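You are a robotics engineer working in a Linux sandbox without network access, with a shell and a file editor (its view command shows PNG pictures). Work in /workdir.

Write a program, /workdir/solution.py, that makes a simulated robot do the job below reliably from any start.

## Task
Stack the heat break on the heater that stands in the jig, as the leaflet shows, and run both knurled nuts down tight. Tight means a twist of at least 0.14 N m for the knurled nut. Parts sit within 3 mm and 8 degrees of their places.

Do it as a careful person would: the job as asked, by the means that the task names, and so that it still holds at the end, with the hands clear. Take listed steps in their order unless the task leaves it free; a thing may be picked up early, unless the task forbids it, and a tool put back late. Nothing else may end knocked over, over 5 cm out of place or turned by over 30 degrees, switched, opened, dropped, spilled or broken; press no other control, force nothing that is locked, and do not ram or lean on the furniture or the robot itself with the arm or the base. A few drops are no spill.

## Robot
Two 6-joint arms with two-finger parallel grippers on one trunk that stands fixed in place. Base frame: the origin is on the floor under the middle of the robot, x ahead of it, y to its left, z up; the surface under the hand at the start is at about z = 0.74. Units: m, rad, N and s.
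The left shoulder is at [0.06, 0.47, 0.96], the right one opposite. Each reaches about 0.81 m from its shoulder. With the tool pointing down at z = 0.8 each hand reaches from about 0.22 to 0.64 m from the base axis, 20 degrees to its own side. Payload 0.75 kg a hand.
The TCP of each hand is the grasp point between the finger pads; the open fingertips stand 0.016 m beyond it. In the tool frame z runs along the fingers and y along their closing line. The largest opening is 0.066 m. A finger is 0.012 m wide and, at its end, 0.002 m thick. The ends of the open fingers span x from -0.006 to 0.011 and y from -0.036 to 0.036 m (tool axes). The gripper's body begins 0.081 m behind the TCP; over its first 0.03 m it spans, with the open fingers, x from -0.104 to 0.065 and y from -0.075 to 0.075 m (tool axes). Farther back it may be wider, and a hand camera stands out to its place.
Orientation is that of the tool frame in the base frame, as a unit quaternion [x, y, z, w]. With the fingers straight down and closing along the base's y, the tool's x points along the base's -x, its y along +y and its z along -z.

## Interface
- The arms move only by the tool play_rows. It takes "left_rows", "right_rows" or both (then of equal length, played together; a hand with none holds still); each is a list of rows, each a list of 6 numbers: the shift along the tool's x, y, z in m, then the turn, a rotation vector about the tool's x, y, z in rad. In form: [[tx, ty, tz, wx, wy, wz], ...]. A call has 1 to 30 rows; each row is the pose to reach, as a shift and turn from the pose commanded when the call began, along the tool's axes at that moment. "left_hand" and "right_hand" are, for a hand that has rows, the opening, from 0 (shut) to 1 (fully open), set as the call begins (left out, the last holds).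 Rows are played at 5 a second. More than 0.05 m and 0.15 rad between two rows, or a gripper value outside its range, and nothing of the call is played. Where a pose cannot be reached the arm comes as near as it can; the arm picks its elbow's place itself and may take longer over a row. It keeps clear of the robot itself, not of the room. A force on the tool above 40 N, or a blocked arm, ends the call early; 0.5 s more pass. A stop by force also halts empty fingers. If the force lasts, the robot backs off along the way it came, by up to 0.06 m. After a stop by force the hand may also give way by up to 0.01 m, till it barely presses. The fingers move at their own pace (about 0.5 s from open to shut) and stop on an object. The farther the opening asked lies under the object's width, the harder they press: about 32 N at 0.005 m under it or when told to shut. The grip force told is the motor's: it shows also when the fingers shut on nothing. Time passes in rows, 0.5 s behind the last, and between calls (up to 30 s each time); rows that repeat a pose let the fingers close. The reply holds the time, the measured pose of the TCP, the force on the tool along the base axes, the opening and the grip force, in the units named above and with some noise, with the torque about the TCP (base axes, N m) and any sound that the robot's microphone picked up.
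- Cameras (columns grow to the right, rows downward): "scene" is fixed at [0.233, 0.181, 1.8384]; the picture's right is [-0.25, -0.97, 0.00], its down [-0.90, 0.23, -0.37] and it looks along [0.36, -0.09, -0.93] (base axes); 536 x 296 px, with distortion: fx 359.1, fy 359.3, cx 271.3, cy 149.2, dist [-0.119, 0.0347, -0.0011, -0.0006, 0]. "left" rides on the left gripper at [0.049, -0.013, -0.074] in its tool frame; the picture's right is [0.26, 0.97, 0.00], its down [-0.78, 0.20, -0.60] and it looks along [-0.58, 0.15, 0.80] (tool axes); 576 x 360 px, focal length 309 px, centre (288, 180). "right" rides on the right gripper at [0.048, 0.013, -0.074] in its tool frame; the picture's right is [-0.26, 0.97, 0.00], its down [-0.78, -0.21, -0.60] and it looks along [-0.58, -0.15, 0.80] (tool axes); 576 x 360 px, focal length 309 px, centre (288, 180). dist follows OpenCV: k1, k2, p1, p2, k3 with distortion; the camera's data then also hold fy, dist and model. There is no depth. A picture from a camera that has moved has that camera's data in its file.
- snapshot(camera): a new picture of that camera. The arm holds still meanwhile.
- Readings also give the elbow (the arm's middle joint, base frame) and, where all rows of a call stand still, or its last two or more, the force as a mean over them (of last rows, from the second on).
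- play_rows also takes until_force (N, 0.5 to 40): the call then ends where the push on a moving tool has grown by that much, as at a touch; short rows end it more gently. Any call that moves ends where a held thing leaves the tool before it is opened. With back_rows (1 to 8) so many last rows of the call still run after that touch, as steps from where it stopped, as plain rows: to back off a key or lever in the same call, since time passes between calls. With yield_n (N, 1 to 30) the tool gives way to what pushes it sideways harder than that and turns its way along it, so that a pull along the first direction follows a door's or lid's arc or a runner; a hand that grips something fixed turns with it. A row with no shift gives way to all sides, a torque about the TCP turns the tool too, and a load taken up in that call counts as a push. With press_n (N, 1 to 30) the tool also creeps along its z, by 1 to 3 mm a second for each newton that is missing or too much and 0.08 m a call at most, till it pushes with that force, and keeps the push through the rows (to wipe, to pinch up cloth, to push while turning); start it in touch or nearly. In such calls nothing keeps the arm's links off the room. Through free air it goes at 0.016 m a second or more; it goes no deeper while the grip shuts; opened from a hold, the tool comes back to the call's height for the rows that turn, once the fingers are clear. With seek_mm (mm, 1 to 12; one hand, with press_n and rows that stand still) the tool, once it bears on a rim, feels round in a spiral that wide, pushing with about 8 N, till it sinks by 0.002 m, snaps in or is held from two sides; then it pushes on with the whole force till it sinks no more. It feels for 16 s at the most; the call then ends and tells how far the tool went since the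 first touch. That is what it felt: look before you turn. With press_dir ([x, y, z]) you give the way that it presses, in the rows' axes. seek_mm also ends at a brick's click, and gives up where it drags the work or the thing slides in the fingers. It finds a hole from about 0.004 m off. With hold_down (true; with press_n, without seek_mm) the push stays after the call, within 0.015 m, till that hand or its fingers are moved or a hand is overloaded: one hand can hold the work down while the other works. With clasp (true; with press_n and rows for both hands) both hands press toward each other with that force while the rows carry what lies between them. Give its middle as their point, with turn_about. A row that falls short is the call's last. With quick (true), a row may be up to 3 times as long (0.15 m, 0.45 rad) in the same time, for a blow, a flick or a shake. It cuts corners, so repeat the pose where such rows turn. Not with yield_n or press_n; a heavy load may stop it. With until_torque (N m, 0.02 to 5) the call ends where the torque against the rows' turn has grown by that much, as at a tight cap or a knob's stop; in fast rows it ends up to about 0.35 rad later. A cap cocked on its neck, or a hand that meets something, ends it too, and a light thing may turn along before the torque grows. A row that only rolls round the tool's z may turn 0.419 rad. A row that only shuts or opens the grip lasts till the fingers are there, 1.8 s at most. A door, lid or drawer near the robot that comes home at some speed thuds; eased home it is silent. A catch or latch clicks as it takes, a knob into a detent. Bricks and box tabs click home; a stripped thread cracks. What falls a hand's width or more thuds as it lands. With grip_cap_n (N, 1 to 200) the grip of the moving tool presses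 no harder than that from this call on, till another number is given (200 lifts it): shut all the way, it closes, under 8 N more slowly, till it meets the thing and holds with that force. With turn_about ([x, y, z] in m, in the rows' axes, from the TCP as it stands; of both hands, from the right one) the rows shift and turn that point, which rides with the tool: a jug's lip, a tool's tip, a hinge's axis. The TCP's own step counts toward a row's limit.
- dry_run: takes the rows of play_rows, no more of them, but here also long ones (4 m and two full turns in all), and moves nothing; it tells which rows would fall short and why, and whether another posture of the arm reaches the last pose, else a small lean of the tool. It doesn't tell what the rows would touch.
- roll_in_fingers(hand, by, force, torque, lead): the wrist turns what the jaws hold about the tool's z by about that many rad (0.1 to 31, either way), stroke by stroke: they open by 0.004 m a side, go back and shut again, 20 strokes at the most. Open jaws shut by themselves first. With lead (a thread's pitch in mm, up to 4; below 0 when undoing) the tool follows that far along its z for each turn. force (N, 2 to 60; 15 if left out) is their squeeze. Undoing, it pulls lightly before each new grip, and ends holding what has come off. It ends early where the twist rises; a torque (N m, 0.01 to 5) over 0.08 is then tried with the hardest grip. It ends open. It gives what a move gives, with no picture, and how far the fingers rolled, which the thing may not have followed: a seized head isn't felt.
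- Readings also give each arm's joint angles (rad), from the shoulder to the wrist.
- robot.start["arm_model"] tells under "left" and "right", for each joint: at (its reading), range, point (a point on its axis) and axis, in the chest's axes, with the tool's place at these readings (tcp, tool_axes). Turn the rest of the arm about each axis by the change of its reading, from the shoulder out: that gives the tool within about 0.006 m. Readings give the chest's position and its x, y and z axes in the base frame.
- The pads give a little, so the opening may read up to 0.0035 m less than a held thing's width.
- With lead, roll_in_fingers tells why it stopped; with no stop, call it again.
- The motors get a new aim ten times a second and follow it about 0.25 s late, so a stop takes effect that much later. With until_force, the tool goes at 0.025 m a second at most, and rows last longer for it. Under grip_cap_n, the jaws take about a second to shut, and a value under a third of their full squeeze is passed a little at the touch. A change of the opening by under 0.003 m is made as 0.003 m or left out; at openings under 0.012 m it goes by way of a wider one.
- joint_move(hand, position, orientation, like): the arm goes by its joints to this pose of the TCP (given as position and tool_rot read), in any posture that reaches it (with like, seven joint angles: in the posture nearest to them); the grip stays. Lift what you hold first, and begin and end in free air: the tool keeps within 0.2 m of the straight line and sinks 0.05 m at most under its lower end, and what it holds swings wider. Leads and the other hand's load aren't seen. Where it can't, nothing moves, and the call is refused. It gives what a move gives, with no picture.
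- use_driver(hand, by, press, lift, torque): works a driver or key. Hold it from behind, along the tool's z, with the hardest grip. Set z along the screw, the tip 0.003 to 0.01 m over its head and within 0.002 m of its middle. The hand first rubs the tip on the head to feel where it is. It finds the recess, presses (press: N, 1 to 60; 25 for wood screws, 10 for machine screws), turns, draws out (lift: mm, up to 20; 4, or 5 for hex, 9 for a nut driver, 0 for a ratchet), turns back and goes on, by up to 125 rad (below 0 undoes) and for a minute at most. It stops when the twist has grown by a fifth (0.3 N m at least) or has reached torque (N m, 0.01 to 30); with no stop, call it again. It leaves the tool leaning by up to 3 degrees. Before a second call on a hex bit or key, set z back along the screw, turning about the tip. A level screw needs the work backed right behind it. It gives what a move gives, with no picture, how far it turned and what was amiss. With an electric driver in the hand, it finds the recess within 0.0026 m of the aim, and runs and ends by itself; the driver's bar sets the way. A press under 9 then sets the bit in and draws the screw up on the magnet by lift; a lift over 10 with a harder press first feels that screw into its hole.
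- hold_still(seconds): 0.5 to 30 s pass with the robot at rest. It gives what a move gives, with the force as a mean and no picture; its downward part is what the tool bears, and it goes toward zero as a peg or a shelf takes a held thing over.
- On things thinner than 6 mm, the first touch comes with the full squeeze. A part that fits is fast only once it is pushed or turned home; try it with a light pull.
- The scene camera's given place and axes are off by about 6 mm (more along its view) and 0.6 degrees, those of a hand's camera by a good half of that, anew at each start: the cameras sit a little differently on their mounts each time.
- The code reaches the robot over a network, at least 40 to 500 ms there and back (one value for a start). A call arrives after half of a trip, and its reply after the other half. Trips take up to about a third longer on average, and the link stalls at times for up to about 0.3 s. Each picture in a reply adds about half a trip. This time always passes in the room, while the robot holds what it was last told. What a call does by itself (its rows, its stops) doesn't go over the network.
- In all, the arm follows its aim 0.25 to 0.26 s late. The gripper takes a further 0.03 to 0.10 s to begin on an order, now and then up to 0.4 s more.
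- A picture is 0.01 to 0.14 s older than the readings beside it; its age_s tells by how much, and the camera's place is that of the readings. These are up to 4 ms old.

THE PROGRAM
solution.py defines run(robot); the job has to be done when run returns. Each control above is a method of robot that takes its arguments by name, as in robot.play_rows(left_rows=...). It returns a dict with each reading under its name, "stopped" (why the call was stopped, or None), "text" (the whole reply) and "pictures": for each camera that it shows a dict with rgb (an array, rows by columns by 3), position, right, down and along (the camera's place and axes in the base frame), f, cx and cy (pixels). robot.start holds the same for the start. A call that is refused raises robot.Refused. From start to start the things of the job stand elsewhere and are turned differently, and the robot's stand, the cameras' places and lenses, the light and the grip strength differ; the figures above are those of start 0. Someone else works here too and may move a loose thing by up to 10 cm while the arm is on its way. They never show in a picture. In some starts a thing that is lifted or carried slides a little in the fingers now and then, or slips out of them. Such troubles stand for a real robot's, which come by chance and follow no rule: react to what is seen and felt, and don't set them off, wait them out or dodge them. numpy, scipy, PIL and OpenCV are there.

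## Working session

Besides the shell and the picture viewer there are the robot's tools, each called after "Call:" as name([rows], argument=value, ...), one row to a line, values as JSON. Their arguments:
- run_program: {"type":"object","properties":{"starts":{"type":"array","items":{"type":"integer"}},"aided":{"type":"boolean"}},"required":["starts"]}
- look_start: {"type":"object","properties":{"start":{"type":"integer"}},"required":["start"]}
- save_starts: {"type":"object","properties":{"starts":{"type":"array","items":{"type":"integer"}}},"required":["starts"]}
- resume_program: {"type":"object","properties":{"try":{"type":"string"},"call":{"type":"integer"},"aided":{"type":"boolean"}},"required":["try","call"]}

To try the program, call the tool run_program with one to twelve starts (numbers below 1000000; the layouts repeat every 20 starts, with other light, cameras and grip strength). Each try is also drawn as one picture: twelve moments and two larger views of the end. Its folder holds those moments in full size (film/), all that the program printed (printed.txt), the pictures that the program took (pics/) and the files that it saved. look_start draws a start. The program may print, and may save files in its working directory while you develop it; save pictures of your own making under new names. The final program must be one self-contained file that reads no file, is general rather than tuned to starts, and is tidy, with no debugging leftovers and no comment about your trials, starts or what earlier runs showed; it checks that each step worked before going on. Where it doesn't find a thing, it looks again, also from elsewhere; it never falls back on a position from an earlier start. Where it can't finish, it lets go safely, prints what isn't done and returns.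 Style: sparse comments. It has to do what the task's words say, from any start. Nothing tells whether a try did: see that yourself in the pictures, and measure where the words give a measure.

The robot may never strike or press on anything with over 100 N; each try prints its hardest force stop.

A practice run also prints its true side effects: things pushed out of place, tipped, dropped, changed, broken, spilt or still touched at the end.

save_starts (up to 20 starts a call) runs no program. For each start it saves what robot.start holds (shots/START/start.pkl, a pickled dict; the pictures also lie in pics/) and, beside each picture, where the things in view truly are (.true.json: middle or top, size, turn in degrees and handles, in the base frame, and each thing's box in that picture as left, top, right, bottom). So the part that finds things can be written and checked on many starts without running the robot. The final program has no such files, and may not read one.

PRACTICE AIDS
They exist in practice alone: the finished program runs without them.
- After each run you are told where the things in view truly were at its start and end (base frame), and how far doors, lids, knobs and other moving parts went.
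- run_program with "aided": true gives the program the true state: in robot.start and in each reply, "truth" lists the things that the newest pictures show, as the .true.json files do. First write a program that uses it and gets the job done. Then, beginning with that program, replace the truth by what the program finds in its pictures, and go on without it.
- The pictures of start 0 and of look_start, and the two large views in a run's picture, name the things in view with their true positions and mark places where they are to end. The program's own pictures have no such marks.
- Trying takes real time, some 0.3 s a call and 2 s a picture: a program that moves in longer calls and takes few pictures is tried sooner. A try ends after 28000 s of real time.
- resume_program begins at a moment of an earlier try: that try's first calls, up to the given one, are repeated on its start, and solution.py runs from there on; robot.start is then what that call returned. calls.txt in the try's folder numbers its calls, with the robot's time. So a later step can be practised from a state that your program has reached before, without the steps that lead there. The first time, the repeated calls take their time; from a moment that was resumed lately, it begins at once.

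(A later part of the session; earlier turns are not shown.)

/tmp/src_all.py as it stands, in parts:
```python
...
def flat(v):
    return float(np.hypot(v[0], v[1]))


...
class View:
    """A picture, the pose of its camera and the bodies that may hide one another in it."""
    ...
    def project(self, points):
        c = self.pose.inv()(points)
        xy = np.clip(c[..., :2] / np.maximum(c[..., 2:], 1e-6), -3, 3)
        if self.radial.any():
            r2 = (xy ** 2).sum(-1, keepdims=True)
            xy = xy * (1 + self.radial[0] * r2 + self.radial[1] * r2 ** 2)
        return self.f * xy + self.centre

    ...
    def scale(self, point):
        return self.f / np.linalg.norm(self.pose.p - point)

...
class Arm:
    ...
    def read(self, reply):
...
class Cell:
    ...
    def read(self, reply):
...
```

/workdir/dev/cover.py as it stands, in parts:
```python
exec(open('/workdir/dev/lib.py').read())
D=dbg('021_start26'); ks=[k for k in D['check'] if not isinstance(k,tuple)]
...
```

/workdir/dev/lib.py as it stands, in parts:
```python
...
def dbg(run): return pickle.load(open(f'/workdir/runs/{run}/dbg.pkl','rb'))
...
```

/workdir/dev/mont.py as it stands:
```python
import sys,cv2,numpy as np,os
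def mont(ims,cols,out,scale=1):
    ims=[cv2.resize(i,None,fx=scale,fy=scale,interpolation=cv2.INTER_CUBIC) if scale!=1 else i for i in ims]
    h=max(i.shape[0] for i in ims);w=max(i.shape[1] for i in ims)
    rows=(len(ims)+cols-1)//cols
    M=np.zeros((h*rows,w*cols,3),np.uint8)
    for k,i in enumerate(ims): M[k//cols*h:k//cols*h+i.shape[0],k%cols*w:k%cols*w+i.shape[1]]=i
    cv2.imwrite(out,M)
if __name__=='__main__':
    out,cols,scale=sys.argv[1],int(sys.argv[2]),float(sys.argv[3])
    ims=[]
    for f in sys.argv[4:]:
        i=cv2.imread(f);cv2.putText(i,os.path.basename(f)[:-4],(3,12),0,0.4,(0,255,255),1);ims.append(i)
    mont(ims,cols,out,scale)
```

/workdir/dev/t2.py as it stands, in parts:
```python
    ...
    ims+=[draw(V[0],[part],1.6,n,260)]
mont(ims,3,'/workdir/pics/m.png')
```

Call:
run_program(starts=[0,1,2,3,4,5,6,7], aided=true)

```text
start 0: the program ran to its end; ended at 2184 s after 919 calls; force stops 0; side effects: none; picture: runs/022_start0/film.png
truly, at the start (base frame, m): brown fibre ring middle [0.619, 0.122, 0.763], turned -90.0 degrees; steel backing ring middle [0.619, 0.212, 0.763], turned -90.0 degrees; black fibre ring middle [0.619, -0.138, 0.763], turned -90.0 degrees; thick black collar middle [0.619, -0.228, 0.756], turned -90.0 degrees; ceramic spacer middle [0.529, 0.112, 0.757], turned -90.0 degrees; ceramic spacer middle [0.529, 0.162, 0.757], turned -90.0 degrees; ceramic spacer middle [0.474, 0.112, 0.757], turned -90.0 degrees; ceramic spacer middle [0.474, 0.162, 0.757], turned -90.0 degrees; red terminal sleeve middle [0.529, 0.217, 0.762], turned -90.0 degrees; wide washer middle [0.529, -0.128, 0.763], turned -90.0 degrees; red terminal sleeve middle [0.474, 0.217, 0.762], turned -90.0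 degrees; wide washer middle [0.474, -0.128, 0.763], turned -90.0 degrees; knurled nut middle [0.529, -0.193, 0.756], turned -90.0 degrees; knurled nut middle [0.474, -0.193, 0.756], turned -90.0 degrees; upright heater middle [0.554, -0.008, 0.85], turned -90.0 degrees; heat break kit board middle [0.544, -0.008, 0.798], turned -90.0 degrees
truly, at the end (base frame, m): brown fibre ring middle [0.599, 0.064, 0.757], turned -95.0 degrees; steel backing ring middle [0.612, 0.159, 0.759], turned -94.0 degrees; black fibre ring middle [0.614, -0.124, 0.763], turned -90.0 degrees; thick black collar middle [0.554, -0.009, 0.908], turned -90.0 degrees; ceramic spacer middle [0.529, 0.112, 0.757], turned -90.0 degrees; ceramic spacer middle [0.529, 0.162, 0.757], turned -90.0 degrees; ceramic spacer middle [0.474, 0.112, 0.757], turned -90.0 degrees; ceramic spacer middle [0.474, 0.162, 0.757], turned -90.0 degrees; red terminal sleeve middle [0.529, 0.217, 0.762], turned -90.0 degrees; wide washer middle [0.529, -0.128, 0.763], turned -90.0 degrees; red terminal sleeve middle [0.474, 0.217, 0.762], turned -90.0 degrees; wide washer middle [0.474, -0.128, 0.763], turned -90.0 degrees; knurled nut middle [0.529, -0.193, 0.756], turned -90.0 degrees; knurled nut middle [0.474, -0.193, 0.756], turned -90.0 degrees; upright heater middle [0.554, -0.008, 0.85], turned -90.0 degrees; heat break kit board middle [0.544, -0.008, 0.798], turned -90.0 degrees
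Trying again: a brown fibre ring is not found.
Trying again: a brown fibre ring is not found.
Trying again: a brown fibre ring is not found.
Trying again: a brown fibre ring is not found.
FAILED a brown fibre ring is not found
Trying again: a steel backing ring is not found.
Trying again: a steel backing ring is not found.
Trying again: a steel backing ring is not found.
Trying again: a steel backing ring is not found.
FAILED a steel backing ring is not found
Trying again: a black fibre ring is not found.
Trying again: a black fibre ring is not found.
Trying again: a black fibre ring is not found.
Trying again: a black fibre ring is not found.
FAILED a black fibre ring is not found
Trying again: the black collar has not come to rest in its seat.
Trying again: a black collar is not found.
Trying again: a black collar is not found.
Trying again: a black collar is not found.
FAILED a black collar is not found

start 1: the program ran to its end; ended at 1067 s after 445 calls; force stops 0; side effects: none; picture: runs/022_start1/film.png
truly, at the start (base frame, m): brown fibre ring middle [0.619, 0.122, 0.763], turned -90.0 degrees; steel backing ring middle [0.619, 0.212, 0.763], turned -90.0 degrees; black fibre ring middle [0.619, -0.138, 0.763], turned -90.0 degrees; thick black collar middle [0.619, -0.228, 0.756], turned -90.0 degrees; ceramic spacer middle [0.529, 0.112, 0.757], turned -90.0 degrees; ceramic spacer middle [0.529, 0.162, 0.757], turned -90.0 degrees; ceramic spacer middle [0.474, 0.112, 0.757], turned -90.0 degrees; ceramic spacer middle [0.474, 0.162, 0.757], turned -90.0 degrees; red terminal sleeve middle [0.529, 0.217, 0.762], turned -90.0 degrees; wide washer middle [0.529, -0.128, 0.763], turned -90.0 degrees; red terminal sleeve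 middle [0.474, 0.217, 0.762], turned -90.0 degrees; wide washer middle [0.474, -0.128, 0.763], turned -90.0 degrees; knurled nut middle [0.529, -0.193, 0.756], turned -90.0 degrees; knurled nut middle [0.474, -0.193, 0.756], turned -90.0 degrees; upright heater middle [0.554, -0.008, 0.85], turned -90.0 degrees; heat break kit board middle [0.544, -0.008, 0.798], turned -90.0 degrees
truly, at the end (base frame, m): brown fibre ring middle [0.554, -0.008, 0.903], turned 0.0 degrees; steel backing ring middle [0.619, 0.212, 0.763], turned -90.0 degrees; thick black collar middle [0.619, -0.228, 0.756], turned -90.0 degrees; ceramic spacer middle [0.529, 0.112, 0.757], turned -90.0 degrees; ceramic spacer middle [0.529, 0.162, 0.757], turned -90.0 degrees; ceramic spacer middle [0.553, -0.031, 0.911], turned -58.0 degrees; ceramic spacer middle [0.474, 0.023, 0.756], turned -5.0 degrees; red terminal sleeve middle [0.561, -0.008, 0.914], turned -110.0 degrees; wide washer middle [0.529, -0.128, 0.763], turned -90.0 degrees; wide washer middle [0.474, -0.128, 0.763], turned -90.0 degrees; knurled nut middle [0.529, -0.193, 0.756], turned -90.0 degrees; knurled nut middle [0.474, -0.193, 0.756], turned -90.0 degrees; upright heater middle [0.554, -0.009, 0.85], turned -90.0 degrees; heat break kit board middle [0.544, -0.008, 0.798], turned -90.0 degrees; heat break kit leaflet middle [0.821, 0.273, 0.873], turned -88.0 degrees
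Trying again: the red sleeve lies where no hand can take it.
Trying again: the red sleeve lies where no hand can take it.
Trying again: the red sleeve lies where no hand can take it.
Trying again: the red sleeve lies where no hand can take it.
FAILED the red sleeve lies where no hand can take it

start 2: the program ran to its end; ended at 865 s after 352 calls; force stops 0; side effects: none; picture: runs/022_start2/film.png
truly, at the start (base frame, m): brown fibre ring middle [0.619, 0.122, 0.763], turned -90.0 degrees; steel backing ring middle [0.619, 0.212, 0.763], turned -90.0 degrees; black fibre ring middle [0.619, -0.138, 0.763], turned -90.0 degrees; thick black collar middle [0.619, -0.228, 0.756], turned -90.0 degrees; ceramic spacer middle [0.529, 0.112, 0.757], turned -90.0 degrees; ceramic spacer middle [0.529, 0.162, 0.757], turned -90.0 degrees; ceramic spacer middle [0.474, 0.112, 0.757], turned -90.0 degrees; ceramic spacer middle [0.474, 0.162, 0.757], turned -90.0 degrees; red terminal sleeve middle [0.529, 0.217, 0.762], turned -90.0 degrees; red terminal sleeve middle [0.474, 0.217, 0.762], turned -90.0 degrees; wide washer middle [0.474, -0.128, 0.763], turned -90.0 degrees; knurled nut middle [0.529, -0.193, 0.756], turned -90.0 degrees; knurled nut middle [0.474, -0.193, 0.756], turned -90.0 degrees; upright heater middle [0.554, -0.008, 0.85], turned -90.0 degrees; heat break kit board middle [0.544, -0.008, 0.798], turned -90.0 degrees
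truly, at the end (base frame, m): brown fibre ring middle [0.619, 0.122, 0.763], turned -90.0 degrees; steel backing ring middle [0.619, 0.212, 0.763], turned -90.0 degrees; black fibre ring middle [0.619, -0.138, 0.763], turned -90.0 degrees; thick black collar middle [0.619, -0.228, 0.756], turned -90.0 degrees; ceramic spacer middle [0.531, -0.008, 0.909], turned 159.0 degrees; ceramic spacer middle [0.553, 0.014, 0.909], turned 24.0 degrees; ceramic spacer middle [0.554, -0.03, 0.909], turned -61.0 degrees; ceramic spacer middle [0.576, -0.008, 0.909], turned -105.0 degrees; red terminal sleeve middle [0.529, 0.217, 0.762], turned -90.0 degrees; wide washer middle [0.529, -0.128, 0.763], turned -90.0 degrees; red terminal sleeve middle [0.474, 0.217, 0.762], turned -90.0 degrees; wide washer middle [0.474, -0.128, 0.763], turned -90.0 degrees; knurled nut middle [0.529, -0.193, 0.756], turned -90.0 degrees; knurled nut middle [0.474, -0.193, 0.756], turned -90.0 degrees; upright heater middle [0.554, -0.008, 0.85], turned -90.0 degrees; heat break kit board middle [0.544, -0.008, 0.798], turned -90.0 degrees
Trying again: the ceramic spacer has to be laid down and taken anew.

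start 3: the program ran to its end; ended at 1647 s after 691 calls; force stops 0; side effects: none; picture: runs/022_start3/film.png
truly, at the start (base frame, m): brown fibre ring middle [0.619, 0.122, 0.763], turned -90.0 degrees; steel backing ring middle [0.619, 0.212, 0.763], turned -90.0 degrees; black fibre ring middle [0.619, -0.138, 0.763], turned -90.0 degrees; thick black collar middle [0.619, -0.228, 0.756], turned -90.0 degrees; ceramic spacer middle [0.529, 0.112, 0.757], turned -90.0 degrees; ceramic spacer middle [0.529, 0.162, 0.757], turned -90.0 degrees; ceramic spacer middle [0.474, 0.112, 0.757], turned -90.0 degrees; ceramic spacer middle [0.474, 0.162, 0.757], turned -90.0 degrees; red terminal sleeve middle [0.529, 0.217, 0.762], turned -90.0 degrees; wide washer middle [0.529, -0.128, 0.763], turned -90.0 degrees; red terminal sleeve middle [0.474, 0.217, 0.762], turned -90.0 degrees; wide washer middle [0.474, -0.128, 0.763], turned -90.0 degrees; knurled nut middle [0.529, -0.193, 0.756], turned -90.0 degrees; knurled nut middle [0.474, -0.193, 0.756], turned -90.0 degrees; upright heater middle [0.554, -0.008, 0.85], turned -90.0 degrees; heat break kit board middle [0.544, -0.008, 0.798], turned -90.0 degrees
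truly, at the end (base frame, m): brown fibre ring middle [0.619, 0.122, 0.763], turned -90.0 degrees; steel backing ring middle [0.619, 0.212, 0.763], turned -90.0 degrees; black fibre ring middle [0.619, -0.138, 0.763], turned -90.0 degrees; thick black collar middle [0.619, -0.228, 0.756], turned -90.0 degrees; ceramic spacer middle [0.529, 0.112, 0.757], turned -90.0 degrees; ceramic spacer middle [0.529, 0.162, 0.757], turned -90.0 degrees; ceramic spacer middle [0.474, 0.112, 0.757], turned -90.0 degrees; ceramic spacer middle [0.474, 0.162, 0.757], turned -90.0 degrees; red terminal sleeve middle [0.529, 0.217, 0.762], turned -90.0 degrees; wide washer middle [0.544, -0.075, 0.751], turned -85.0 degrees; red terminal sleeve middle [0.474, 0.217, 0.762], turned -90.0 degrees; knurled nut middle [0.554, 0.015, 0.946], turned -94.0 degrees; knurled nut middle [0.508, -0.041, 0.761], turned -104.0 degrees; upright heater middle [0.554, -0.008, 0.85], turned -90.0 degrees; heat break kit board middle [0.544, -0.008, 0.798], turned -90.0 degrees
Trying again: the washer is not where it was.
Trying again: the washer slipped out of the fingers.
Trying again: the washer lies where no hand can take it.
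Trying again: the washer lies where no hand can take it.
Trying again: the washer lies where no hand can take it.
Trying again: the washer lies where no hand can take it.
FAILED the washer lies where no hand can take it
Trying again: a knurled nut is not found.
Trying again: a knurled nut is not found.
Trying again: a knurled nut is not found.
Trying again: a knurled nut is not found.
FAILED a knurled nut is not found

start 4: the program ran to its end; ended at 1574 s after 629 calls; force stops 0; side effects: none; picture: runs/022_start4/film.png
truly, at the start (base frame, m): brown fibre ring middle [0.619, 0.122, 0.763], turned -90.0 degrees; steel backing ring middle [0.619, 0.212, 0.763], turned -90.0 degrees; black fibre ring middle [0.619, -0.138, 0.763], turned -90.0 degrees; thick black collar middle [0.619, -0.228, 0.756], turned -90.0 degrees; ceramic spacer middle [0.529, 0.112, 0.757], turned -90.0 degrees; ceramic spacer middle [0.529, 0.162, 0.757], turned -90.0 degrees; ceramic spacer middle [0.474, 0.112, 0.757], turned -90.0 degrees; ceramic spacer middle [0.474, 0.162, 0.757], turned -90.0 degrees; red terminal sleeve middle [0.529, 0.217, 0.762], turned -90.0 degrees; wide washer middle [0.529, -0.128, 0.763], turned -90.0 degrees; red terminal sleeve middle [0.474, 0.217, 0.762], turned -90.0 degrees; wide washer middle [0.474, -0.128, 0.763], turned -90.0 degrees; knurled nut middle [0.529, -0.193, 0.756], turned -90.0 degrees; knurled nut middle [0.474, -0.193, 0.756], turned -90.0 degrees; upright heater middle [0.554, -0.008, 0.85], turned -90.0 degrees; heat break kit board middle [0.544, -0.008, 0.798], turned -90.0 degrees
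truly, at the end (base frame, m): brown fibre ring middle [0.554, -0.007, 0.903], turned 1.0 degrees; steel backing ring middle [0.599, 0.126, 0.762], turned -94.0 degrees; black fibre ring middle [0.616, -0.085, 0.756], turned 179.0 degrees; thick black collar middle [0.554, -0.007, 0.91], turned -89.0 degrees; ceramic spacer middle [0.529, 0.112, 0.757], turned -90.0 degrees; ceramic spacer middle [0.529, 0.162, 0.757], turned -90.0 degrees; ceramic spacer middle [0.474, 0.112, 0.757], turned -90.0 degrees; ceramic spacer middle [0.474, 0.162, 0.757], turned -90.0 degrees; red terminal sleeve middle [0.474, 0.217, 0.762], turned -90.0 degrees; knurled nut middle [0.529, -0.193, 0.756], turned -90.0 degrees; knurled nut middle [0.474, -0.193, 0.756], turned -90.0 degrees; upright heater middle [0.554, -0.007, 0.85], turned -90.0 degrees; heat break kit board middle [0.544, -0.008, 0.798], turned -90.0 degrees; heat break kit leaflet middle [0.829, 0.26, 0.873], turned -92.0 degrees
Trying again: a steel backing ring is not found.
Trying again: a steel backing ring is not found.
Trying again: a steel backing ring is not found.
Trying again: a steel backing ring is not found.
FAILED a steel backing ring is not found
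Trying again: a black fibre ring is not found.
Trying again: a black fibre ring is not found.
Trying again: a black fibre ring is not found.
Trying again: a black fibre ring is not found.
FAILED a black fibre ring is not found
Trying again: the black collar slipped out of the fingers.

start 5: the program ran to its end; ended at 1500 s after 637 calls; force stops 0; side effects: none; picture: runs/022_start5/film.png
truly, at the start (base frame, m): brown fibre ring middle [0.619, 0.122, 0.763], turned -90.0 degrees; steel backing ring middle [0.619, 0.212, 0.763], turned -90.0 degrees; black fibre ring middle [0.619, -0.138, 0.763], turned -90.0 degrees; thick black collar middle [0.619, -0.228, 0.756], turned -90.0 degrees; ceramic spacer middle [0.529, 0.112, 0.757], turned -90.0 degrees; ceramic spacer middle [0.529, 0.162, 0.757], turned -90.0 degrees; ceramic spacer middle [0.474, 0.112, 0.757], turned -90.0 degrees; ceramic spacer middle [0.474, 0.162, 0.757], turned -90.0 degrees; red terminal sleeve middle [0.529, 0.217, 0.762], turned -90.0 degrees; wide washer middle [0.529, -0.128, 0.763], turned -90.0 degrees; red terminal sleeve middle [0.474, 0.217, 0.762], turned -90.0 degrees; wide washer middle [0.474, -0.128, 0.763], turned -90.0 degrees; knurled nut middle [0.529, -0.193, 0.756], turned -90.0 degrees; knurled nut middle [0.474, -0.193, 0.756], turned -90.0 degrees; small die middle [0.439, 0.769, 0.754], turned -90.0 degrees; bolt tub middle [0.524, 0.694, 0.755], turned -90.0 degrees
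truly, at the end (base frame, m): steel backing ring middle [0.619, 0.212, 0.763], turned -90.0 degrees; black fibre ring middle [0.619, -0.138, 0.763], turned -90.0 degrees; thick black collar middle [0.619, -0.228, 0.756], turned -90.0 degrees; ceramic spacer middle [0.529, 0.112, 0.757], turned -90.0 degrees; ceramic spacer middle [0.529, 0.162, 0.757], turned -90.0 degrees; ceramic spacer middle [0.474, 0.112, 0.757], turned -90.0 degrees; ceramic spacer middle [0.554, -0.03, 0.909], turned -104.0 degrees; red terminal sleeve middle [0.562, -0.008, 0.914], turned -98.0 degrees; red terminal sleeve middle [0.555, 0.068, 0.754], turned -85.0 degrees; knurled nut middle [0.529, -0.193, 0.756], turned -90.0 degrees; knurled nut middle [0.474, -0.193, 0.756], turned -90.0 degrees; upright heater middle [0.554, -0.008, 0.85], turned -90.0 degrees; heat break kit board middle [0.544, -0.008, 0.798], turned -90.0 degrees; heat break kit leaflet middle [0.823, 0.275, 0.873], turned -89.0 degrees
Trying again: the red sleeve lies where no hand can take it.
Trying again: the red sleeve lies where no hand can take it.
Trying again: the red sleeve lies where no hand can take it.
Trying again: the red sleeve lies where no hand can take it.
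FAILED the red sleeve lies where no hand can take it
Trying again: the left hand does not get to its place.
Trying again: the left hand does not get to its place.
Trying again: the left hand does not get to its place.
Trying again: the left hand does not get to its place.
FAILED the left hand does not get to its place

start 6: the program ran to its end; ended at 1269 s after 463 calls; force stops 0; side effects: none; picture: runs/022_start6/film.png
truly, at the start (base frame, m): brown fibre ring middle [0.619, 0.122, 0.763], turned -90.0 degrees; steel backing ring middle [0.619, 0.212, 0.763], turned -90.0 degrees; black fibre ring middle [0.619, -0.138, 0.763], turned -90.0 degrees; thick black collar middle [0.619, -0.228, 0.756], turned -90.0 degrees; ceramic spacer middle [0.529, 0.112, 0.757], turned -90.0 degrees; ceramic spacer middle [0.529, 0.162, 0.757], turned -90.0 degrees; ceramic spacer middle [0.474, 0.112, 0.757], turned -90.0 degrees; ceramic spacer middle [0.474, 0.162, 0.757], turned -90.0 degrees; red terminal sleeve middle [0.529, 0.217, 0.762], turned -90.0 degrees; wide washer middle [0.529, -0.128, 0.763], turned -90.0 degrees; red terminal sleeve middle [0.474, 0.217, 0.762], turned -90.0 degrees; wide washer middle [0.474, -0.128, 0.763], turned -90.0 degrees; knurled nut middle [0.529, -0.193, 0.756], turned -90.0 degrees; knurled nut middle [0.474, -0.193, 0.756], turned -90.0 degrees; upright heater middle [0.554, -0.008, 0.85], turned -90.0 degrees; heat break kit board middle [0.544, -0.008, 0.798], turned -90.0 degrees
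truly, at the end (base frame, m): brown fibre ring middle [0.62, 0.122, 0.763], turned -89.0 degrees; steel backing ring middle [0.619, 0.212, 0.763], turned -90.0 degrees; thick black collar middle [0.619, -0.228, 0.756], turned -90.0 degrees; ceramic spacer middle [0.531, -0.007, 0.909], turned 79.0 degrees; ceramic spacer middle [0.554, 0.015, 0.909], turned 65.0 degrees; ceramic spacer middle [0.553, -0.03, 0.909], turned -59.0 degrees; ceramic spacer middle [0.576, 0.097, 0.756], turned -59.0 degrees; red terminal sleeve middle [0.529, 0.217, 0.762], turned -90.0 degrees; wide washer middle [0.529, -0.128, 0.763], turned -90.0 degrees; red terminal sleeve middle [0.474, 0.217, 0.762], turned -90.0 degrees; wide washer middle [0.474, -0.128, 0.763], turned -90.0 degrees; knurled nut middle [0.529, -0.193, 0.756], turned -90.0 degrees; knurled nut middle [0.474, -0.193, 0.756], turned -90.0 degrees; upright heater middle [0.554, -0.007, 0.85], turned -91.0 degrees; heat break kit board middle [0.544, -0.008, 0.798], turned -90.0 degrees; heat break kit leaflet middle [0.829, 0.311, 0.873], turned -92.0 degrees
Trying again: the ceramic spacer lies where no hand can take it.
Trying again: the ceramic spacer is not where it was.
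Trying again: a ceramic spacer is not found.
Trying again: a ceramic spacer is not found.
FAILED a ceramic spacer is not found
Trying again: a ceramic spacer is not found.

start 7: the program ran to its end; ended at 1477 s after 559 calls; force stops 0; side effects: none; picture: runs/022_start7/film.png
truly, at the start (base frame, m): brown fibre ring middle [0.619, 0.122, 0.763], turned -90.0 degrees; steel backing ring middle [0.619, 0.212, 0.763], turned -90.0 degrees; black fibre ring middle [0.619, -0.138, 0.763], turned -90.0 degrees; thick black collar middle [0.619, -0.228, 0.756], turned -90.0 degrees; ceramic spacer middle [0.529, 0.112, 0.757], turned -90.0 degrees; ceramic spacer middle [0.529, 0.162, 0.757], turned -90.0 degrees; ceramic spacer middle [0.474, 0.112, 0.757], turned -90.0 degrees; ceramic spacer middle [0.474, 0.162, 0.757], turned -90.0 degrees; red terminal sleeve middle [0.529, 0.217, 0.762], turned -90.0 degrees; wide washer middle [0.529, -0.128, 0.763], turned -90.0 degrees; red terminal sleeve middle [0.474, 0.217, 0.762], turned -90.0 degrees; wide washer middle [0.474, -0.128, 0.763], turned -90.0 degrees; knurled nut middle [0.529, -0.193, 0.756], turned -90.0 degrees; knurled nut middle [0.474, -0.193, 0.756], turned -90.0 degrees; upright heater middle [0.554, -0.008, 0.85], turned -90.0 degrees; heat break kit board middle [0.544, -0.008, 0.798], turned -90.0 degrees
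truly, at the end (base frame, m): brown fibre ring middle [0.619, 0.122, 0.763], turned -90.0 degrees; steel backing ring middle [0.619, 0.212, 0.763], turned -90.0 degrees; black fibre ring middle [0.619, -0.138, 0.763], turned -90.0 degrees; thick black collar middle [0.619, -0.228, 0.756], turned -90.0 degrees; ceramic spacer middle [0.529, 0.112, 0.757], turned -90.0 degrees; ceramic spacer middle [0.529, 0.162, 0.757], turned -90.0 degrees; ceramic spacer middle [0.474, 0.112, 0.757], turned -90.0 degrees; ceramic spacer middle [0.474, 0.162, 0.757], turned -90.0 degrees; red terminal sleeve middle [0.529, 0.217, 0.762], turned -90.0 degrees; red terminal sleeve middle [0.474, 0.217, 0.762], turned -90.0 degrees; knurled nut middle [0.554, 0.014, 0.946], turned -112.0 degrees; knurled nut middle [0.732, -0.125, 0.746], turned 148.0 degrees; upright heater middle [0.554, -0.008, 0.85], turned -90.0 degrees; heat break kit board middle [0.544, -0.008, 0.798], turned -90.0 degrees
Trying again: the washer slipped out of the fingers.
Trying again: the knurled nut has to be laid down and taken anew.
Trying again: a knurled nut is not found.
Trying again: a knurled nut is not found.
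Trying again: the knurled nut has not come to rest in its seat.
Trying again: the knurled nut lies where no hand can take it.
FAILED the knurled nut lies where no hand can take it
```

```bash
cd /workdir; for s in 0 4; do echo == $s; grep -v "sight_load\|choose_descent\|calibrate" runs/022_start$s/out.txt | cut -c1-170 | awk '!/take_stock/ || n++<0' | head -90; done
```

```text
== 0
  41 choose_grasp left tilt 48.00 head -45.35
  45 sight_part 0.98 d [-0.5 0.1 0.4 -0. -0. 0.1] T -0.1 -0.2 -0.4 y-90.0 t0
  50 sight_part 0.92 d [-0.4 -0.1 0.1 -0. -0. 0. ] T 0.3 -0.2 -0.5 y-90.0 t0
  41 pick gap 53.00
  !call 55 play_rows None left joints allow a turn about the tool's z of: [2.269, -3.84]|heard: thud
dropped brown fibre ring [ 52.54 69.48 110.04]
STEP 78 fill 0 brown fibre ring t 196.80 real 238
PRINT 78 Trying again: a brown fibre ring is not found.
STEP 99 fill 0 brown fibre ring t 247.10 real 290
PRINT 99 Trying again: a brown fibre ring is not found.
STEP 142 fill 0 brown fibre ring t 344.80 real 393
PRINT 142 Trying again: a brown fibre ring is not found.
STEP 185 fill 0 brown fibre ring t 447.10 real 488
PRINT 185 Trying again: a brown fibre ring is not found.
STEP 228 fill 0 brown fibre ring t 546.90 real 581
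PRINT 228 FAILED a brown fibre ring is not found
  249 choose_grasp left tilt 44.00 head -45.38
  252 sight_part 0.89 d [-0.9 -0.1 0.3 -0. -0. 0.2] T 0.3 -0.2 -0.4 y-90.0 t0
  256 sight_part 0.89 d [-0.2 -0. -0.1 -0. 0. 0.2] T 0.5 -0.1 -0.3 y-90.0 t0
  249 pick gap 56.30
dropped steel backing ring [ 68.08 167.55 78.74]
STEP 283 fill 1 steel backing ring t 699.20 real 741
PRINT 283 Trying again: a steel backing ring is not found.
STEP 304 fill 1 steel backing ring t 748.00 real 795
PRINT 304 Trying again: a steel backing ring is not found.
STEP 347 fill 1 steel backing ring t 840.00 real 898
PRINT 347 Trying again: a steel backing ring is not found.
STEP 390 fill 1 steel backing ring t 937.10 real 990
PRINT 390 Trying again: a steel backing ring is not found.
STEP 433 fill 1 steel backing ring t 1033.30 real 1082
PRINT 433 FAILED a steel backing ring is not found
  454 choose_grasp right tilt 48.00 head 44.86
  457 sight_part 0.95 d [ 0.1 0.2 0.2 0. -0. -0.3] T 0.3 0.3 -0.5 y-90.0 t0
  461 sight_part 0.95 d [-0.1 -0.1 0.1 0. -0. -0.2] T 0.5 0.3 -0.6 y-90.0 t0
  454 pick gap 53.00
dropped black fibre ring [ 69.84 -116.74 63.05]
STEP 489 fill 2 black fibre ring t 1180.90 real 1213
PRINT 489 Trying again: a black fibre ring is not found.
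STEP 510 fill 2 black fibre ring t 1227.00 real 1254
PRINT 510 Trying again: a black fibre ring is not found.
STEP 553 fill 2 black fibre ring t 1317.20 real 1331
PRINT 553 Trying again: a black fibre ring is not found.
STEP 596 fill 2 black fibre ring t 1411.20 real 1410
PRINT 596 Trying again: a black fibre ring is not found.
STEP 639 fill 2 black fibre ring t 1506.50 real 1492
PRINT 639 FAILED a black fibre ring is not found
  660 choose_grasp right tilt 48.00 head 44.81
  663 sight_part 0.98 d [ 0.2 0.6 0. 0. -0. -0.1] T -0.3 -0.0 -0.3 y-90.0 t0
  666 sight_part 0.99 d [-0.6 -0.3 -0. 0. -0. -0. ] T 0.3 0.3 -0.3 y-90.0 t0
  660 pick gap 56.30
dropped black collar [ 71.51 -202.84 45.38]
STEP 693 fill 3 black collar t 1643.70 real 1604
  693 choose_grasp right tilt 48.00 head 46.05
  696 sight_part 0.97 d [ 0.1 0.7 0.2 0. -0. -0.1] T -0.1 -0.7 -0.4 y-89.0 t0
  699 sight_part 0.98 d [-0.2 -0.6 -0. 0. -0. 0.1] T 0.1 -0.0 -0.3 y-89.0 t0
  693 pick gap 56.30
  702 set_down released at [ 0.5 -0.8 6.6 0.2 -0. ]
  721 find_on_pin 0.91/0.82 0.38/0.55 0.46/0.31 0.50/0.43 0.51/0.44 0.48/0.39 0.41/0.29 0.42/0.27 None 
PRINT 723 Trying again: the black collar has not come to rest in its seat.
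STEP 745 fill 3 black collar t 1748.30 real 1697
  748 find_on_pin 0.79/0.86 0.28/0.33 0.26/0.50 0.36/0.52 0.33/0.52 0.31/0.52 0.20/0.39 0.23/0.31 None 
PRINT 750 Trying again: a black collar is not found.
STEP 794 fill 3 black collar t 1861.80 real 1788
  797 find_on_pin 0.82/0.84 0.29/0.34 0.26/0.48 0.33/0.52 0.34/0.51 0.24/0.50 0.23/0.40 0.21/0.29 None 
PRINT 799 Trying again: a black collar is not found.
STEP 843 fill 3 black collar t 1984.50 real 1884
  846 find_on_pin 0.79/0.89 0.30/0.34 0.27/0.50 0.36/0.50 0.37/0.51 0.22/0.51 0.27/0.42 0.23/0.32 None 
PRINT 848 Trying again: a black collar is not found.
STEP 892 fill 3 black collar t 2107.80 real 1980
  895 find_on_pin 0.81/0.86 0.28/0.31 0.24/0.46 0.38/0.50 0.38/0.50 0.34/0.50 0.26/0.40 0.25/0.26 None 
PRINT 897 FAILED a black collar is not found
END 919 t 2184.20 real 2036
== 4
  41 choose_grasp left tilt 48.00 head -45.41
  44 sight_part 0.99 d [-0.7 0.5 0.1 0. -0. 0. ] T 0.0 -0.6 -0.0 y-90.0 t0
  47 sight_part 0.95 d [-0.1 0.2 0.2 0. -0. -0. ] T 0.1 -0.8 -0.3 y-90.0 t0
  41 pick gap 53.00
dropped brown fibre ring [ 44.68 53.86 127.37]
STEP 75 fill 0 brown fibre ring t 207.30 real 235
  75 choose_grasp left tilt 48.00 head -62.14
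  77 sight_part 0.99 d [-0.2 0.7 0. -0. -0. 0.1] T 0.3 -0.2 -0.3 y-37.0 t180
  84 sight_part 1.00 d [-0.2 0. -0.1 -0. -0. -0. ] T 0.5 -0.2 -0.2 y-37.0 t180
   after grip low 0.88
  75 pick gap 54.20
  92 set_down released at [-0.6 0.5 -0.1 0.3 -0.3]
  110 find_on_pin 0.82/0.83 0.96/0.99 [ 0.4 -0.7 0.2 0.1 -0. ] T 0.6 -0.3 -0.3 y0.0 t180
  112 choose_grasp left tilt 48.00 head -45.15
  113 sight_part 0.92 d [-0.6 0.5 0.1 -0. -0. 0. ] T 0.5 -1.4 -0.8 y-90.0 t0
  116 sight_part 0.94 d [-0.2 -0.3 -0. -0. 0. 0.1] T 0.7 -1.1 -0.7 y-90.0 t0
  112 pick gap 56.20
dropped steel backing ring [ 54.95 135.47 95.23]
STEP 143 fill 1 steel backing ring t 376.60 real 492
PRINT 143 Trying again: a steel backing ring is not found.
STEP 164 fill 1 steel backing ring t 428.60 real 540
PRINT 164 Trying again: a steel backing ring is not found.
STEP 207 fill 1 steel backing ring t 528.10 real 651
PRINT 207 Trying again: a steel backing ring is not found.
STEP 250 fill 1 steel backing ring t 637.30 real 750
PRINT 250 Trying again: a steel backing ring is not found.
STEP 293 fill 1 steel backing ring t 744.10 real 843
PRINT 293 FAILED a steel backing ring is not found
  314 choose_grasp right tilt 48.00 head 44.68
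  317 sight_part 0.92 d [ 0.1 0.9 0.7 0. -0. -0.1] T 0.1 -1.5 -0.7 y-90.0 t0
  321 sight_part 0.93 d [-0.2 -0.9 -0.1 0. -0. -0.2] T 0.3 -0.7 -0.6 y-90.0 t0
  314 pick gap 53.00
dropped black fibre ring [ 44.96 -53.36 129.9 ]
STEP 349 fill 2 black fibre ring t 897.80 real 1000
PRINT 349 Trying again: a black fibre ring is not found.
STEP 370 fill 2 black fibre ring t 947.40 real 1042
PRINT 370 Trying again: a black fibre ring is not found.
STEP 413 fill 2 black fibre ring t 1044.30 real 1126
PRINT 413 Trying again: a black fibre ring is not found.
STEP 456 fill 2 black fibre ring t 1148.00 real 1216
PRINT 456 Trying again: a black fibre ring is not found.
STEP 499 fill 2 black fibre ring t 1253.20 real 1300
PRINT 499 FAILED a black fibre ring is not found
  520 choose_grasp right tilt 48.00 head 44.75
  523 sight_part 0.98 d [ 0.5 1.3 0.2 0. -0. 0.2] T -0.5 -1.7 -0.5 y-90.0 t0
  526 sight_part 0.95 d [-0.3 -0.8 0.2 0. -0. -0.2] T -0.1 -0.9 -0.7 y-90.0 t0
  520 pick gap 56.20
dropped black collar [ 67.9 -192.94 50.16]
STEP 553 fill 3 black collar t 1396.70 real 1420
  553 choose_grasp right tilt 48.00 head 46.45
  556 sight_part 0.97 d [ 0.4 1. 0.9 0. -0. -0.1] T -0.7 -1.4 -0.7 y-88.0 t0
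  559 sight_part 0.94 d [-0.8 -0.7 0. 0. -0. -0.1] T 0.1 -0.7 -0.8 y-88.0 t0
  !call 562 play_rows stopped in row 6 (right hand): the held thing left the tool; the commanded pose is now the measured one right joints allow a turn about the tool's z
  553 pick gap 19.50
PRINT 562 Trying again: the black collar slipped out of the fingers.
STEP 586 fill 3 black collar t 1491.60 real 1490
  586 choose_grasp right tilt 48.00 head 46.10
  589 sight_part 0.97 d [ 0.8 0.5 0.8 0. -0. 0.2] T -0.5 -1.4 -0.6 y-89.0 t0
  592 sight_part 0.91 d [-0.5 -0.4 -0. 0. -0. -0.1] T -0.0 -1.0 -0.6 y-89.0 t0
  586 pick gap 56.20
  595 set_down released at [-0.3 0.1 5.5 0.4 0.2]
  627 find_on_pin 0.81/0.79 0.86/0.90 [-0.4 0.3 1.7 0.6 -0.3] T 0.3 -0.4 0.1 y-89.0 t0
END 629 t 1573.00 real 1591
```

```bash
cd /workdir && cat > dev/last.py <<'E'
# usage: last.py 'folder:call:name' ... -> crops of the named thing in the newest hand pictures before that call
exec(open('/workdir/dev/lib.py').read())
ims=[]
for a in sys.argv[1:]:
    run,call,name=a.split(':'); D=dbg(run); call=int(call)
    near=None
    if '@' in name: name,near=name.split('@'); near=np.array(eval(near))
    ts=[x for c in sorted(D['truth']) if c<=call for x in D['truth'][c] if name in x['name'] and (near is None or flat(np.array(x['centre'][:2])-near)<.015)]
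    t=ts[-1]; print(run,call,{k:t[k] for k in t if k in('name','centre','yaw','tilt')})
    best=[]
    for c in sorted(D['pics']):
        if call-22<c<=call:
            p=dict(D['pics'][c]); p['rgb']=cv2.imdecode(p['rgb'],1); v=View(dict(pictures={'x':p}),'x'); uv=v.project(np.array(t['centre']))
            if np.all(uv>40) and np.all(uv<v.size-40): best.append((v.scale(np.array(t['centre'])),c,v,uv))
    for sc,c,v,uv in sorted(best,key=lambda b:-b[0])[:2]:
        w=150; x=int(np.clip(uv[0]-w/2,0,576-w)); y=int(np.clip(uv[1]-w/2,0,360-w))
        im=cv2.resize(v.rgb[y:y+w,x:x+w,::-1].astype(np.uint8),None,fx=2,fy=2,interpolation=cv2.INTER_CUBIC)[::-1,::-1].copy(); cv2.putText(im,f'{run[-6:]} {c}',(3,12),0,.45,(0,255,255),1); ims.append(im)
mont(ims,4,'/workdir/pics/m.png')
E
python3 dev/last.py 022_start0:99:brown 022_start0:304:steel "022_start0:510:black fibre" 022_start4:164:steel "022_start4:370:black fibre"
```

```text
022_start0 99 {'name': 'brown fibre ring', 'centre': [0.599, 0.064, 0.757], 'yaw': -95.0, 'tilt': 14}
022_start0 304 {'name': 'steel backing ring', 'centre': [0.612, 0.159, 0.759], 'yaw': -94.0, 'tilt': 18}
022_start0 510 {'name': 'black fibre ring', 'centre': [0.614, -0.124, 0.763], 'yaw': -90.0, 'tilt': 25}
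022_start4 164 {'name': 'steel backing ring', 'centre': [0.599, 0.126, 0.762], 'yaw': -94.0, 'tilt': 23}
022_start4 370 {'name': 'black fibre ring', 'centre': [0.616, -0.085, 0.756], 'yaw': 179.0, 'tilt': 169}
```

View /workdir/pics/m.png

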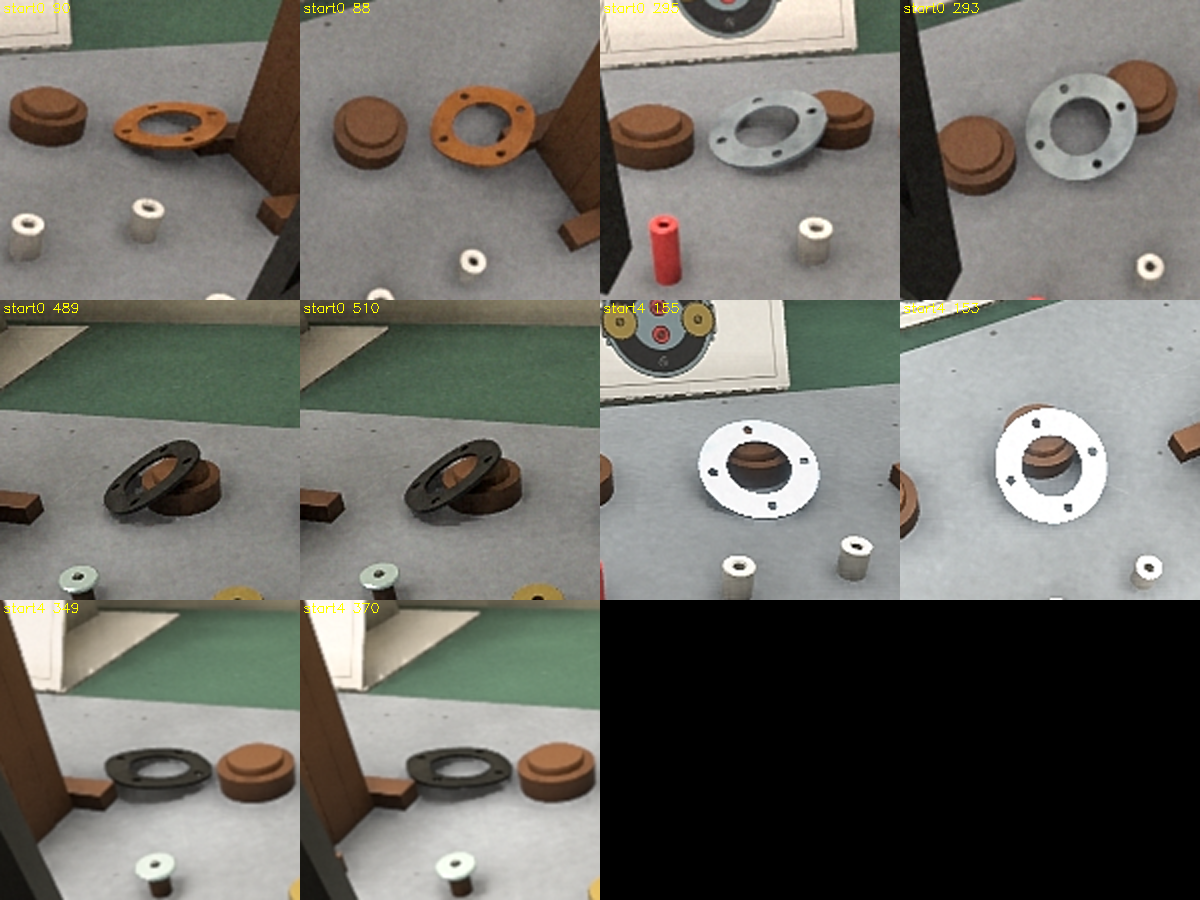

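```bash
cd /workdir && for s in 1 3 5 6 7; do echo == $s; grep  "dropped\|PRINT\|!call\|choose_grasp\|choose_parking\| pick" runs/022_start$s/out.txt | sed 's/[a-z]* joints allow.*\]//' | cut -c1-130 | awk '{k=$0; sub(/^PRINT [0-9]+/,"",k); if(k!=p) print; p=k}' ; done
```

```text
== 1
  44 choose_grasp left tilt 48.00 head -40.05
  44 pick gap 8.60
  !call 59 play_rows None |heard: thud
dropped red sleeve [-13.78 92.01 127.79]
  82 choose_grasp left tilt 48.00 head -41.67
  82 pick gap 8.60
PRINT 138 Trying again: the red sleeve lies where no hand can take it.
PRINT 288 FAILED the red sleeve lies where no hand can take it
  309 choose_grasp left tilt 48.00 head -44.75
  309 pick gap 53.10
dropped brown fibre ring [ 43.02 53.9 128.34]
  343 choose_grasp left tilt 48.00 head -62.82
  343 pick gap 52.70
  379 choose_grasp left tilt 48.00 head -44.96
  379 pick gap 11.50
dropped ceramic spacer [-61.14 108.15 71.6 ]
  412 choose_grasp left tilt 48.00 head -54.98
  412 pick gap 11.30
== 3
  46 choose_grasp right tilt 48.00 head 51.89
  46 pick gap 14.60
dropped washer [ -67.38 -100.09 68.08]
  82 choose_grasp right tilt 48.00 head 81.47
  82 pick gap 30.60
PRINT 90 Trying again: the washer is not where it was.
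  114 choose_grasp right tilt 48.00 head 82.69
  114 pick gap 15.00
  !call 130 play_rows stopped in row 6 (right hand): the held thing left the tool; the commanded pose is now the measured one |sto
PRINT 130 Trying again: the washer slipped out of the fingers.
  181 choose_grasp right tilt 44.00 head 94.38
  181 pick gap 14.10
  213 choose_grasp right tilt 48.00 head 51.55
  213 pick gap 15.00
dropped washer [-20.48 -70.52 75.2 ]
PRINT 247 Trying again: the washer lies where no hand can take it.
PRINT 397 FAILED the washer lies where no hand can take it
  418 choose_grasp right tilt 48.00 head 43.48
  418 pick gap 19.20
  !call 431 play_rows stopped in row 11 (right hand): the held thing left the tool; the commanded pose is now the measured one |he
  453 choose_grasp right tilt 48.00 head 46.57
  453 pick gap 19.20
PRINT 520 Trying again: a knurled nut is not found.
PRINT 670 FAILED a knurled nut is not found
== 5
  40 choose_grasp left tilt 48.00 head -43.23
  40 pick gap 8.60
  !call 53 play_rows None |heard: thud
dropped red sleeve [-12.81 53.81 148.77]
  76 choose_grasp left tilt 48.00 head -45.35
  76 pick gap 8.60
PRINT 130 Trying again: the red sleeve lies where no hand can take it.
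PRINT 280 FAILED the red sleeve lies where no hand can take it
  301 choose_grasp left tilt 48.00 head -45.39
  301 pick gap 52.80
dropped brown fibre ring [ 44.01 55.14 122.38]
  335 choose_grasp left tilt 48.00 head -68.86
  335 pick gap 65.60
PRINT 345 Trying again: the left hand does not get to its place.
  369 choose_grasp left tilt 48.00 head -69.01
  369 pick gap 65.60
PRINT 379 Trying again: the left hand does not get to its place.
  425 choose_grasp left tilt 48.00 head -68.94
  425 pick gap 65.60
PRINT 435 Trying again: the left hand does not get to its place.
  481 choose_grasp left tilt 48.00 head -68.93
  481 pick gap 65.90
PRINT 491 Trying again: the left hand does not get to its place.
  536 choose_grasp left tilt 48.00 head -68.82
  536 pick gap 65.60
PRINT 546 FAILED the left hand does not get to its place
  570 choose_grasp left tilt 48.00 head -49.94
  570 pick gap 11.50
dropped ceramic spacer [-76.21 33.09 94.72]
  605 choose_grasp right tilt 56.00 head 55.50
  605 pick gap 10.90
== 6
  48 choose_grasp left tilt 48.00 head -17.05
  48 pick gap 11.20
  !call 60 play_rows None |heard: thud
dropped ceramic spacer [ 4.55 116.4 104.14]
  83 choose_grasp left tilt 48.00 head -59.99
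  83 pick gap 11.20
  112 choose_grasp left tilt 48.00 head 9.98
  112 pick gap 11.20
dropped ceramic spacer [-15.03 147.17 56.32]
  143 choose_grasp left tilt 61.00 head -67.63
  143 pick gap 11.20
  177 choose_grasp left tilt 48.00 head -14.64
  177 pick gap 11.20
dropped ceramic spacer [ 13.63 103.42 75.52]
PRINT 209 Trying again: the ceramic spacer lies where no hand can take it.
  230 choose_grasp left tilt 56.00 head -41.07
  230 pick gap 66.00
PRINT 235 Trying again: the ceramic spacer is not where it was.
PRINT 280 Trying again: a ceramic spacer is not found.
PRINT 366 FAILED a ceramic spacer is not found
PRINT 408 Trying again: a ceramic spacer is not found.
  429 choose_grasp left tilt 61.00 head -18.69
  429 pick gap 11.20
== 7
  45 choose_grasp right tilt 48.00 head 59.99
  45 pick gap 14.20
  !call 60 play_rows None |heard: thud
dropped washer [-56.11 -64.58 100.18]
  83 choose_grasp right tilt 48.00 head 7.50
  83 pick gap 14.10
  !call 97 play_rows stopped in row 9 (right hand): the held thing left the tool; the commanded pose is now the measured one |stop
PRINT 97 Trying again: the washer slipped out of the fingers.
  125 choose_grasp right tilt 48.00 head 45.16
  125 pick gap 14.10
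  158 choose_grasp right tilt 48.00 head 59.13
  158 pick gap 14.20
  !call 170 play_rows None |heard: thud
dropped washer [-27.67 -23.62 106.46]
  193 choose_grasp right tilt 48.00 head 0.48
  193 pick gap 13.90
  226 choose_grasp right tilt 48.00 head 46.74
  226 pick gap 19.20
  !call 235 play_rows None |heard: thud
dropped knurled nut [-54.66 -39.8 113.52]
  258 choose_grasp right tilt 126.00 head 34.04
  258 pick gap 17.90
PRINT 267 Trying again: the knurled nut has to be laid down and taken anew.
  269 choose_grasp right tilt 48.00 head -0.33
  269 choose_parking [-120. -240. 10.46] tilt 36.03 lean 90.00
  295 choose_grasp right tilt 48.00 head 50.86
  295 pick gap 19.00
PRINT 347 Trying again: a knurled nut is not found.
  411 choose_grasp right tilt 52.00 head -179.71
  411 pick gap 17.90
  !call 435 play_rows None |heard: thud
PRINT 439 Trying again: the knurled nut has not come to rest in its seat.
PRINT 488 Trying again: the knurled nut lies where no hand can take it.
PRINT 537 FAILED the knurled nut lies where no hand can take it
```

```bash
cd /workdir && grep take_stock runs/022_start1/out.txt | sed -n '3,4p' | cut -c1-330; grep take_stock runs/022_start6/out.txt | sed -n '4,8p' | grep -o "('ceramic[^)]*)" | tr '\n' ' '; echo; sed -n '/^STEP 411/,/^PRINT 439/p' runs/022_start7/out.txt | cut -c1-200; python3 - <<'E'
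exec(open('/workdir/dev/lib.py').read())
D=dbg('022_start1')
print([(x['centre'],x['yaw'],x['tilt']) for c in sorted(D['truth']) if 130<c<=138 for x in D['truth'][c] if 'sleeve' in x['name']][-3:])
E
python3 dev/last.py "022_start5:151:sleeve@(.555,.068)" "022_start3:268:washer@(.544,-.075)" "022_start3:541:nut@(.508,-.041)" "022_start6:280:spacer@(.576,.097)" 022_start5:345:brown 022_start7:418:nut
```

```text
  138 take_stock found 13 of 13 [('washer', -15, -120, 13, 0), ('brown', 75, 130, 13, 0), ('knurled', -15, -185, 6, 0), ('washer', -70, -120, 13, 0), ('knurled', -70, -185, 7, 0), ('black', 75, -220, 6, 0), ('steel', 75, 220, 13, 0), ('ceramic', -15, 120, 7, 0), ('ceramic', -15, 170, 7, 0), ('ceramic', -70, 120, 7, 0), ('black',
  159 take_stock found 13 of 13 [('brown', 75, 130, 13, 0), ('washer', -15, -120, 13, 0), ('knurled', -15, -185, 7, 0), ('knurled', -70, -185, 7, 0), ('washer', -70, -120, 13, 0), ('ceramic', -15, 170, 7, 0), ('ceramic', -15, 120, 7, 0), ('steel', 76, 220, 13, 0), ('black', 75, -220, 6, 0), ('ceramic', -70, 120, 7, 0), ('black',
('ceramic', 32, 105, 6, 90) ('ceramic', 46, 156, 6, 90) ('ceramic', 44, 157, 6, 90) ('ceramic', 31, 108, 6, 90) 
STEP 411 fill 3 knurled nut t 1065.50 real 1321
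  411 choose_grasp right tilt 52.00 head -179.71
  414 sight_part 0.67 d [ 0.3 0.3 -0.5 0. 0. -1.8] T 2.6 0.1 -0.6 y90.0 t90
  418 sight_part 0.66 d [-0.1 -0.1 0.7 0. 0. 0.9] T 2.7 0.0 -1.3 y90.0 t90
  411 pick gap 17.90
  421 choose_descent 42.33 38.90
  423 sight_load 0.83/0.91 0.58/0.85 0.60/0.86 0.48/0.57 0.60/0.88 0.49/0.54 0.55/0.88 0.49/0.51 d [ 3.5 3.8 -0.5 4.1 -3. -2.4] at [ 3.5 -17.9 59.8 5.2 0. ] T -0.2 -0.6 2.6 y-161.0 t174
  425 choose_descent 42.29 38.90
  428 sight_load 0.87/0.92 0.57/0.94 0.59/0.94 0.59/0.95 0.48/0.93 0.65/0.44 0.51/0.84 0.66/0.44 d [ 0. 0.1 -0. -0. 0.1 0. ] at [ 0.2 -21.9 48.1 0.2 0. ] T -0.2 -0.1 2.2 y-161.0 t179
  431 sight_load 0.91/0.92 0.60/0.95 0.60/0.95 0.60/0.95 0.61/0.97 0.65/0.33 0.51/0.89 0.63/0.38 d [ 0.1 0.1 -0. 0. 0.1 0. ] at [ 0.7 -20.6 41.1 0.4 0. ] T 0.3 -0.3 2.3 y-160.0 t179
  !call 435 play_rows None right joints allow a turn about the tool's z of: [2.967, -2.967]|heard: thud
  421 set_down released at [ 0.5 -21.2 41.1 0.5 0. ]
  437 find_on_pin 0.90/0.93 0.34/0.13 0.28/0.17 0.35/0.15 0.31/0.18 None 
PRINT 439 Trying again: the knurled nut has not come to rest in its seat.
[([0.536, 0.066, 0.754], -142.0, 90), ([0.562, -0.008, 0.914], -109.0, 0), ([0.536, 0.066, 0.754], -142.0, 90)]
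022_start5 151 {'name': 'red terminal sleeve', 'centre': [0.555, 0.068, 0.754], 'yaw': -85.0, 'tilt': 90}
022_start3 268 {'name': 'wide washer', 'centre': [0.544, -0.075, 0.751], 'yaw': -85.0, 'tilt': 180}
022_start3 541 {'name': 'knurled nut', 'centre': [0.508, -0.041, 0.761], 'yaw': -104.0, 'tilt': 135}
022_start6 280 {'name': 'ceramic spacer', 'centre': [0.576, 0.097, 0.756], 'yaw': -59.0, 'tilt': 90}
022_start5 345 {'name': 'brown fibre ring', 'centre': [0.624, 0.068, 0.751], 'yaw': -18.0, 'tilt': 180}
022_start7 418 {'name': 'knurled nut', 'centre': [0.423, -0.248, 0.759], 'yaw': 90.0, 'tilt': 90}
```

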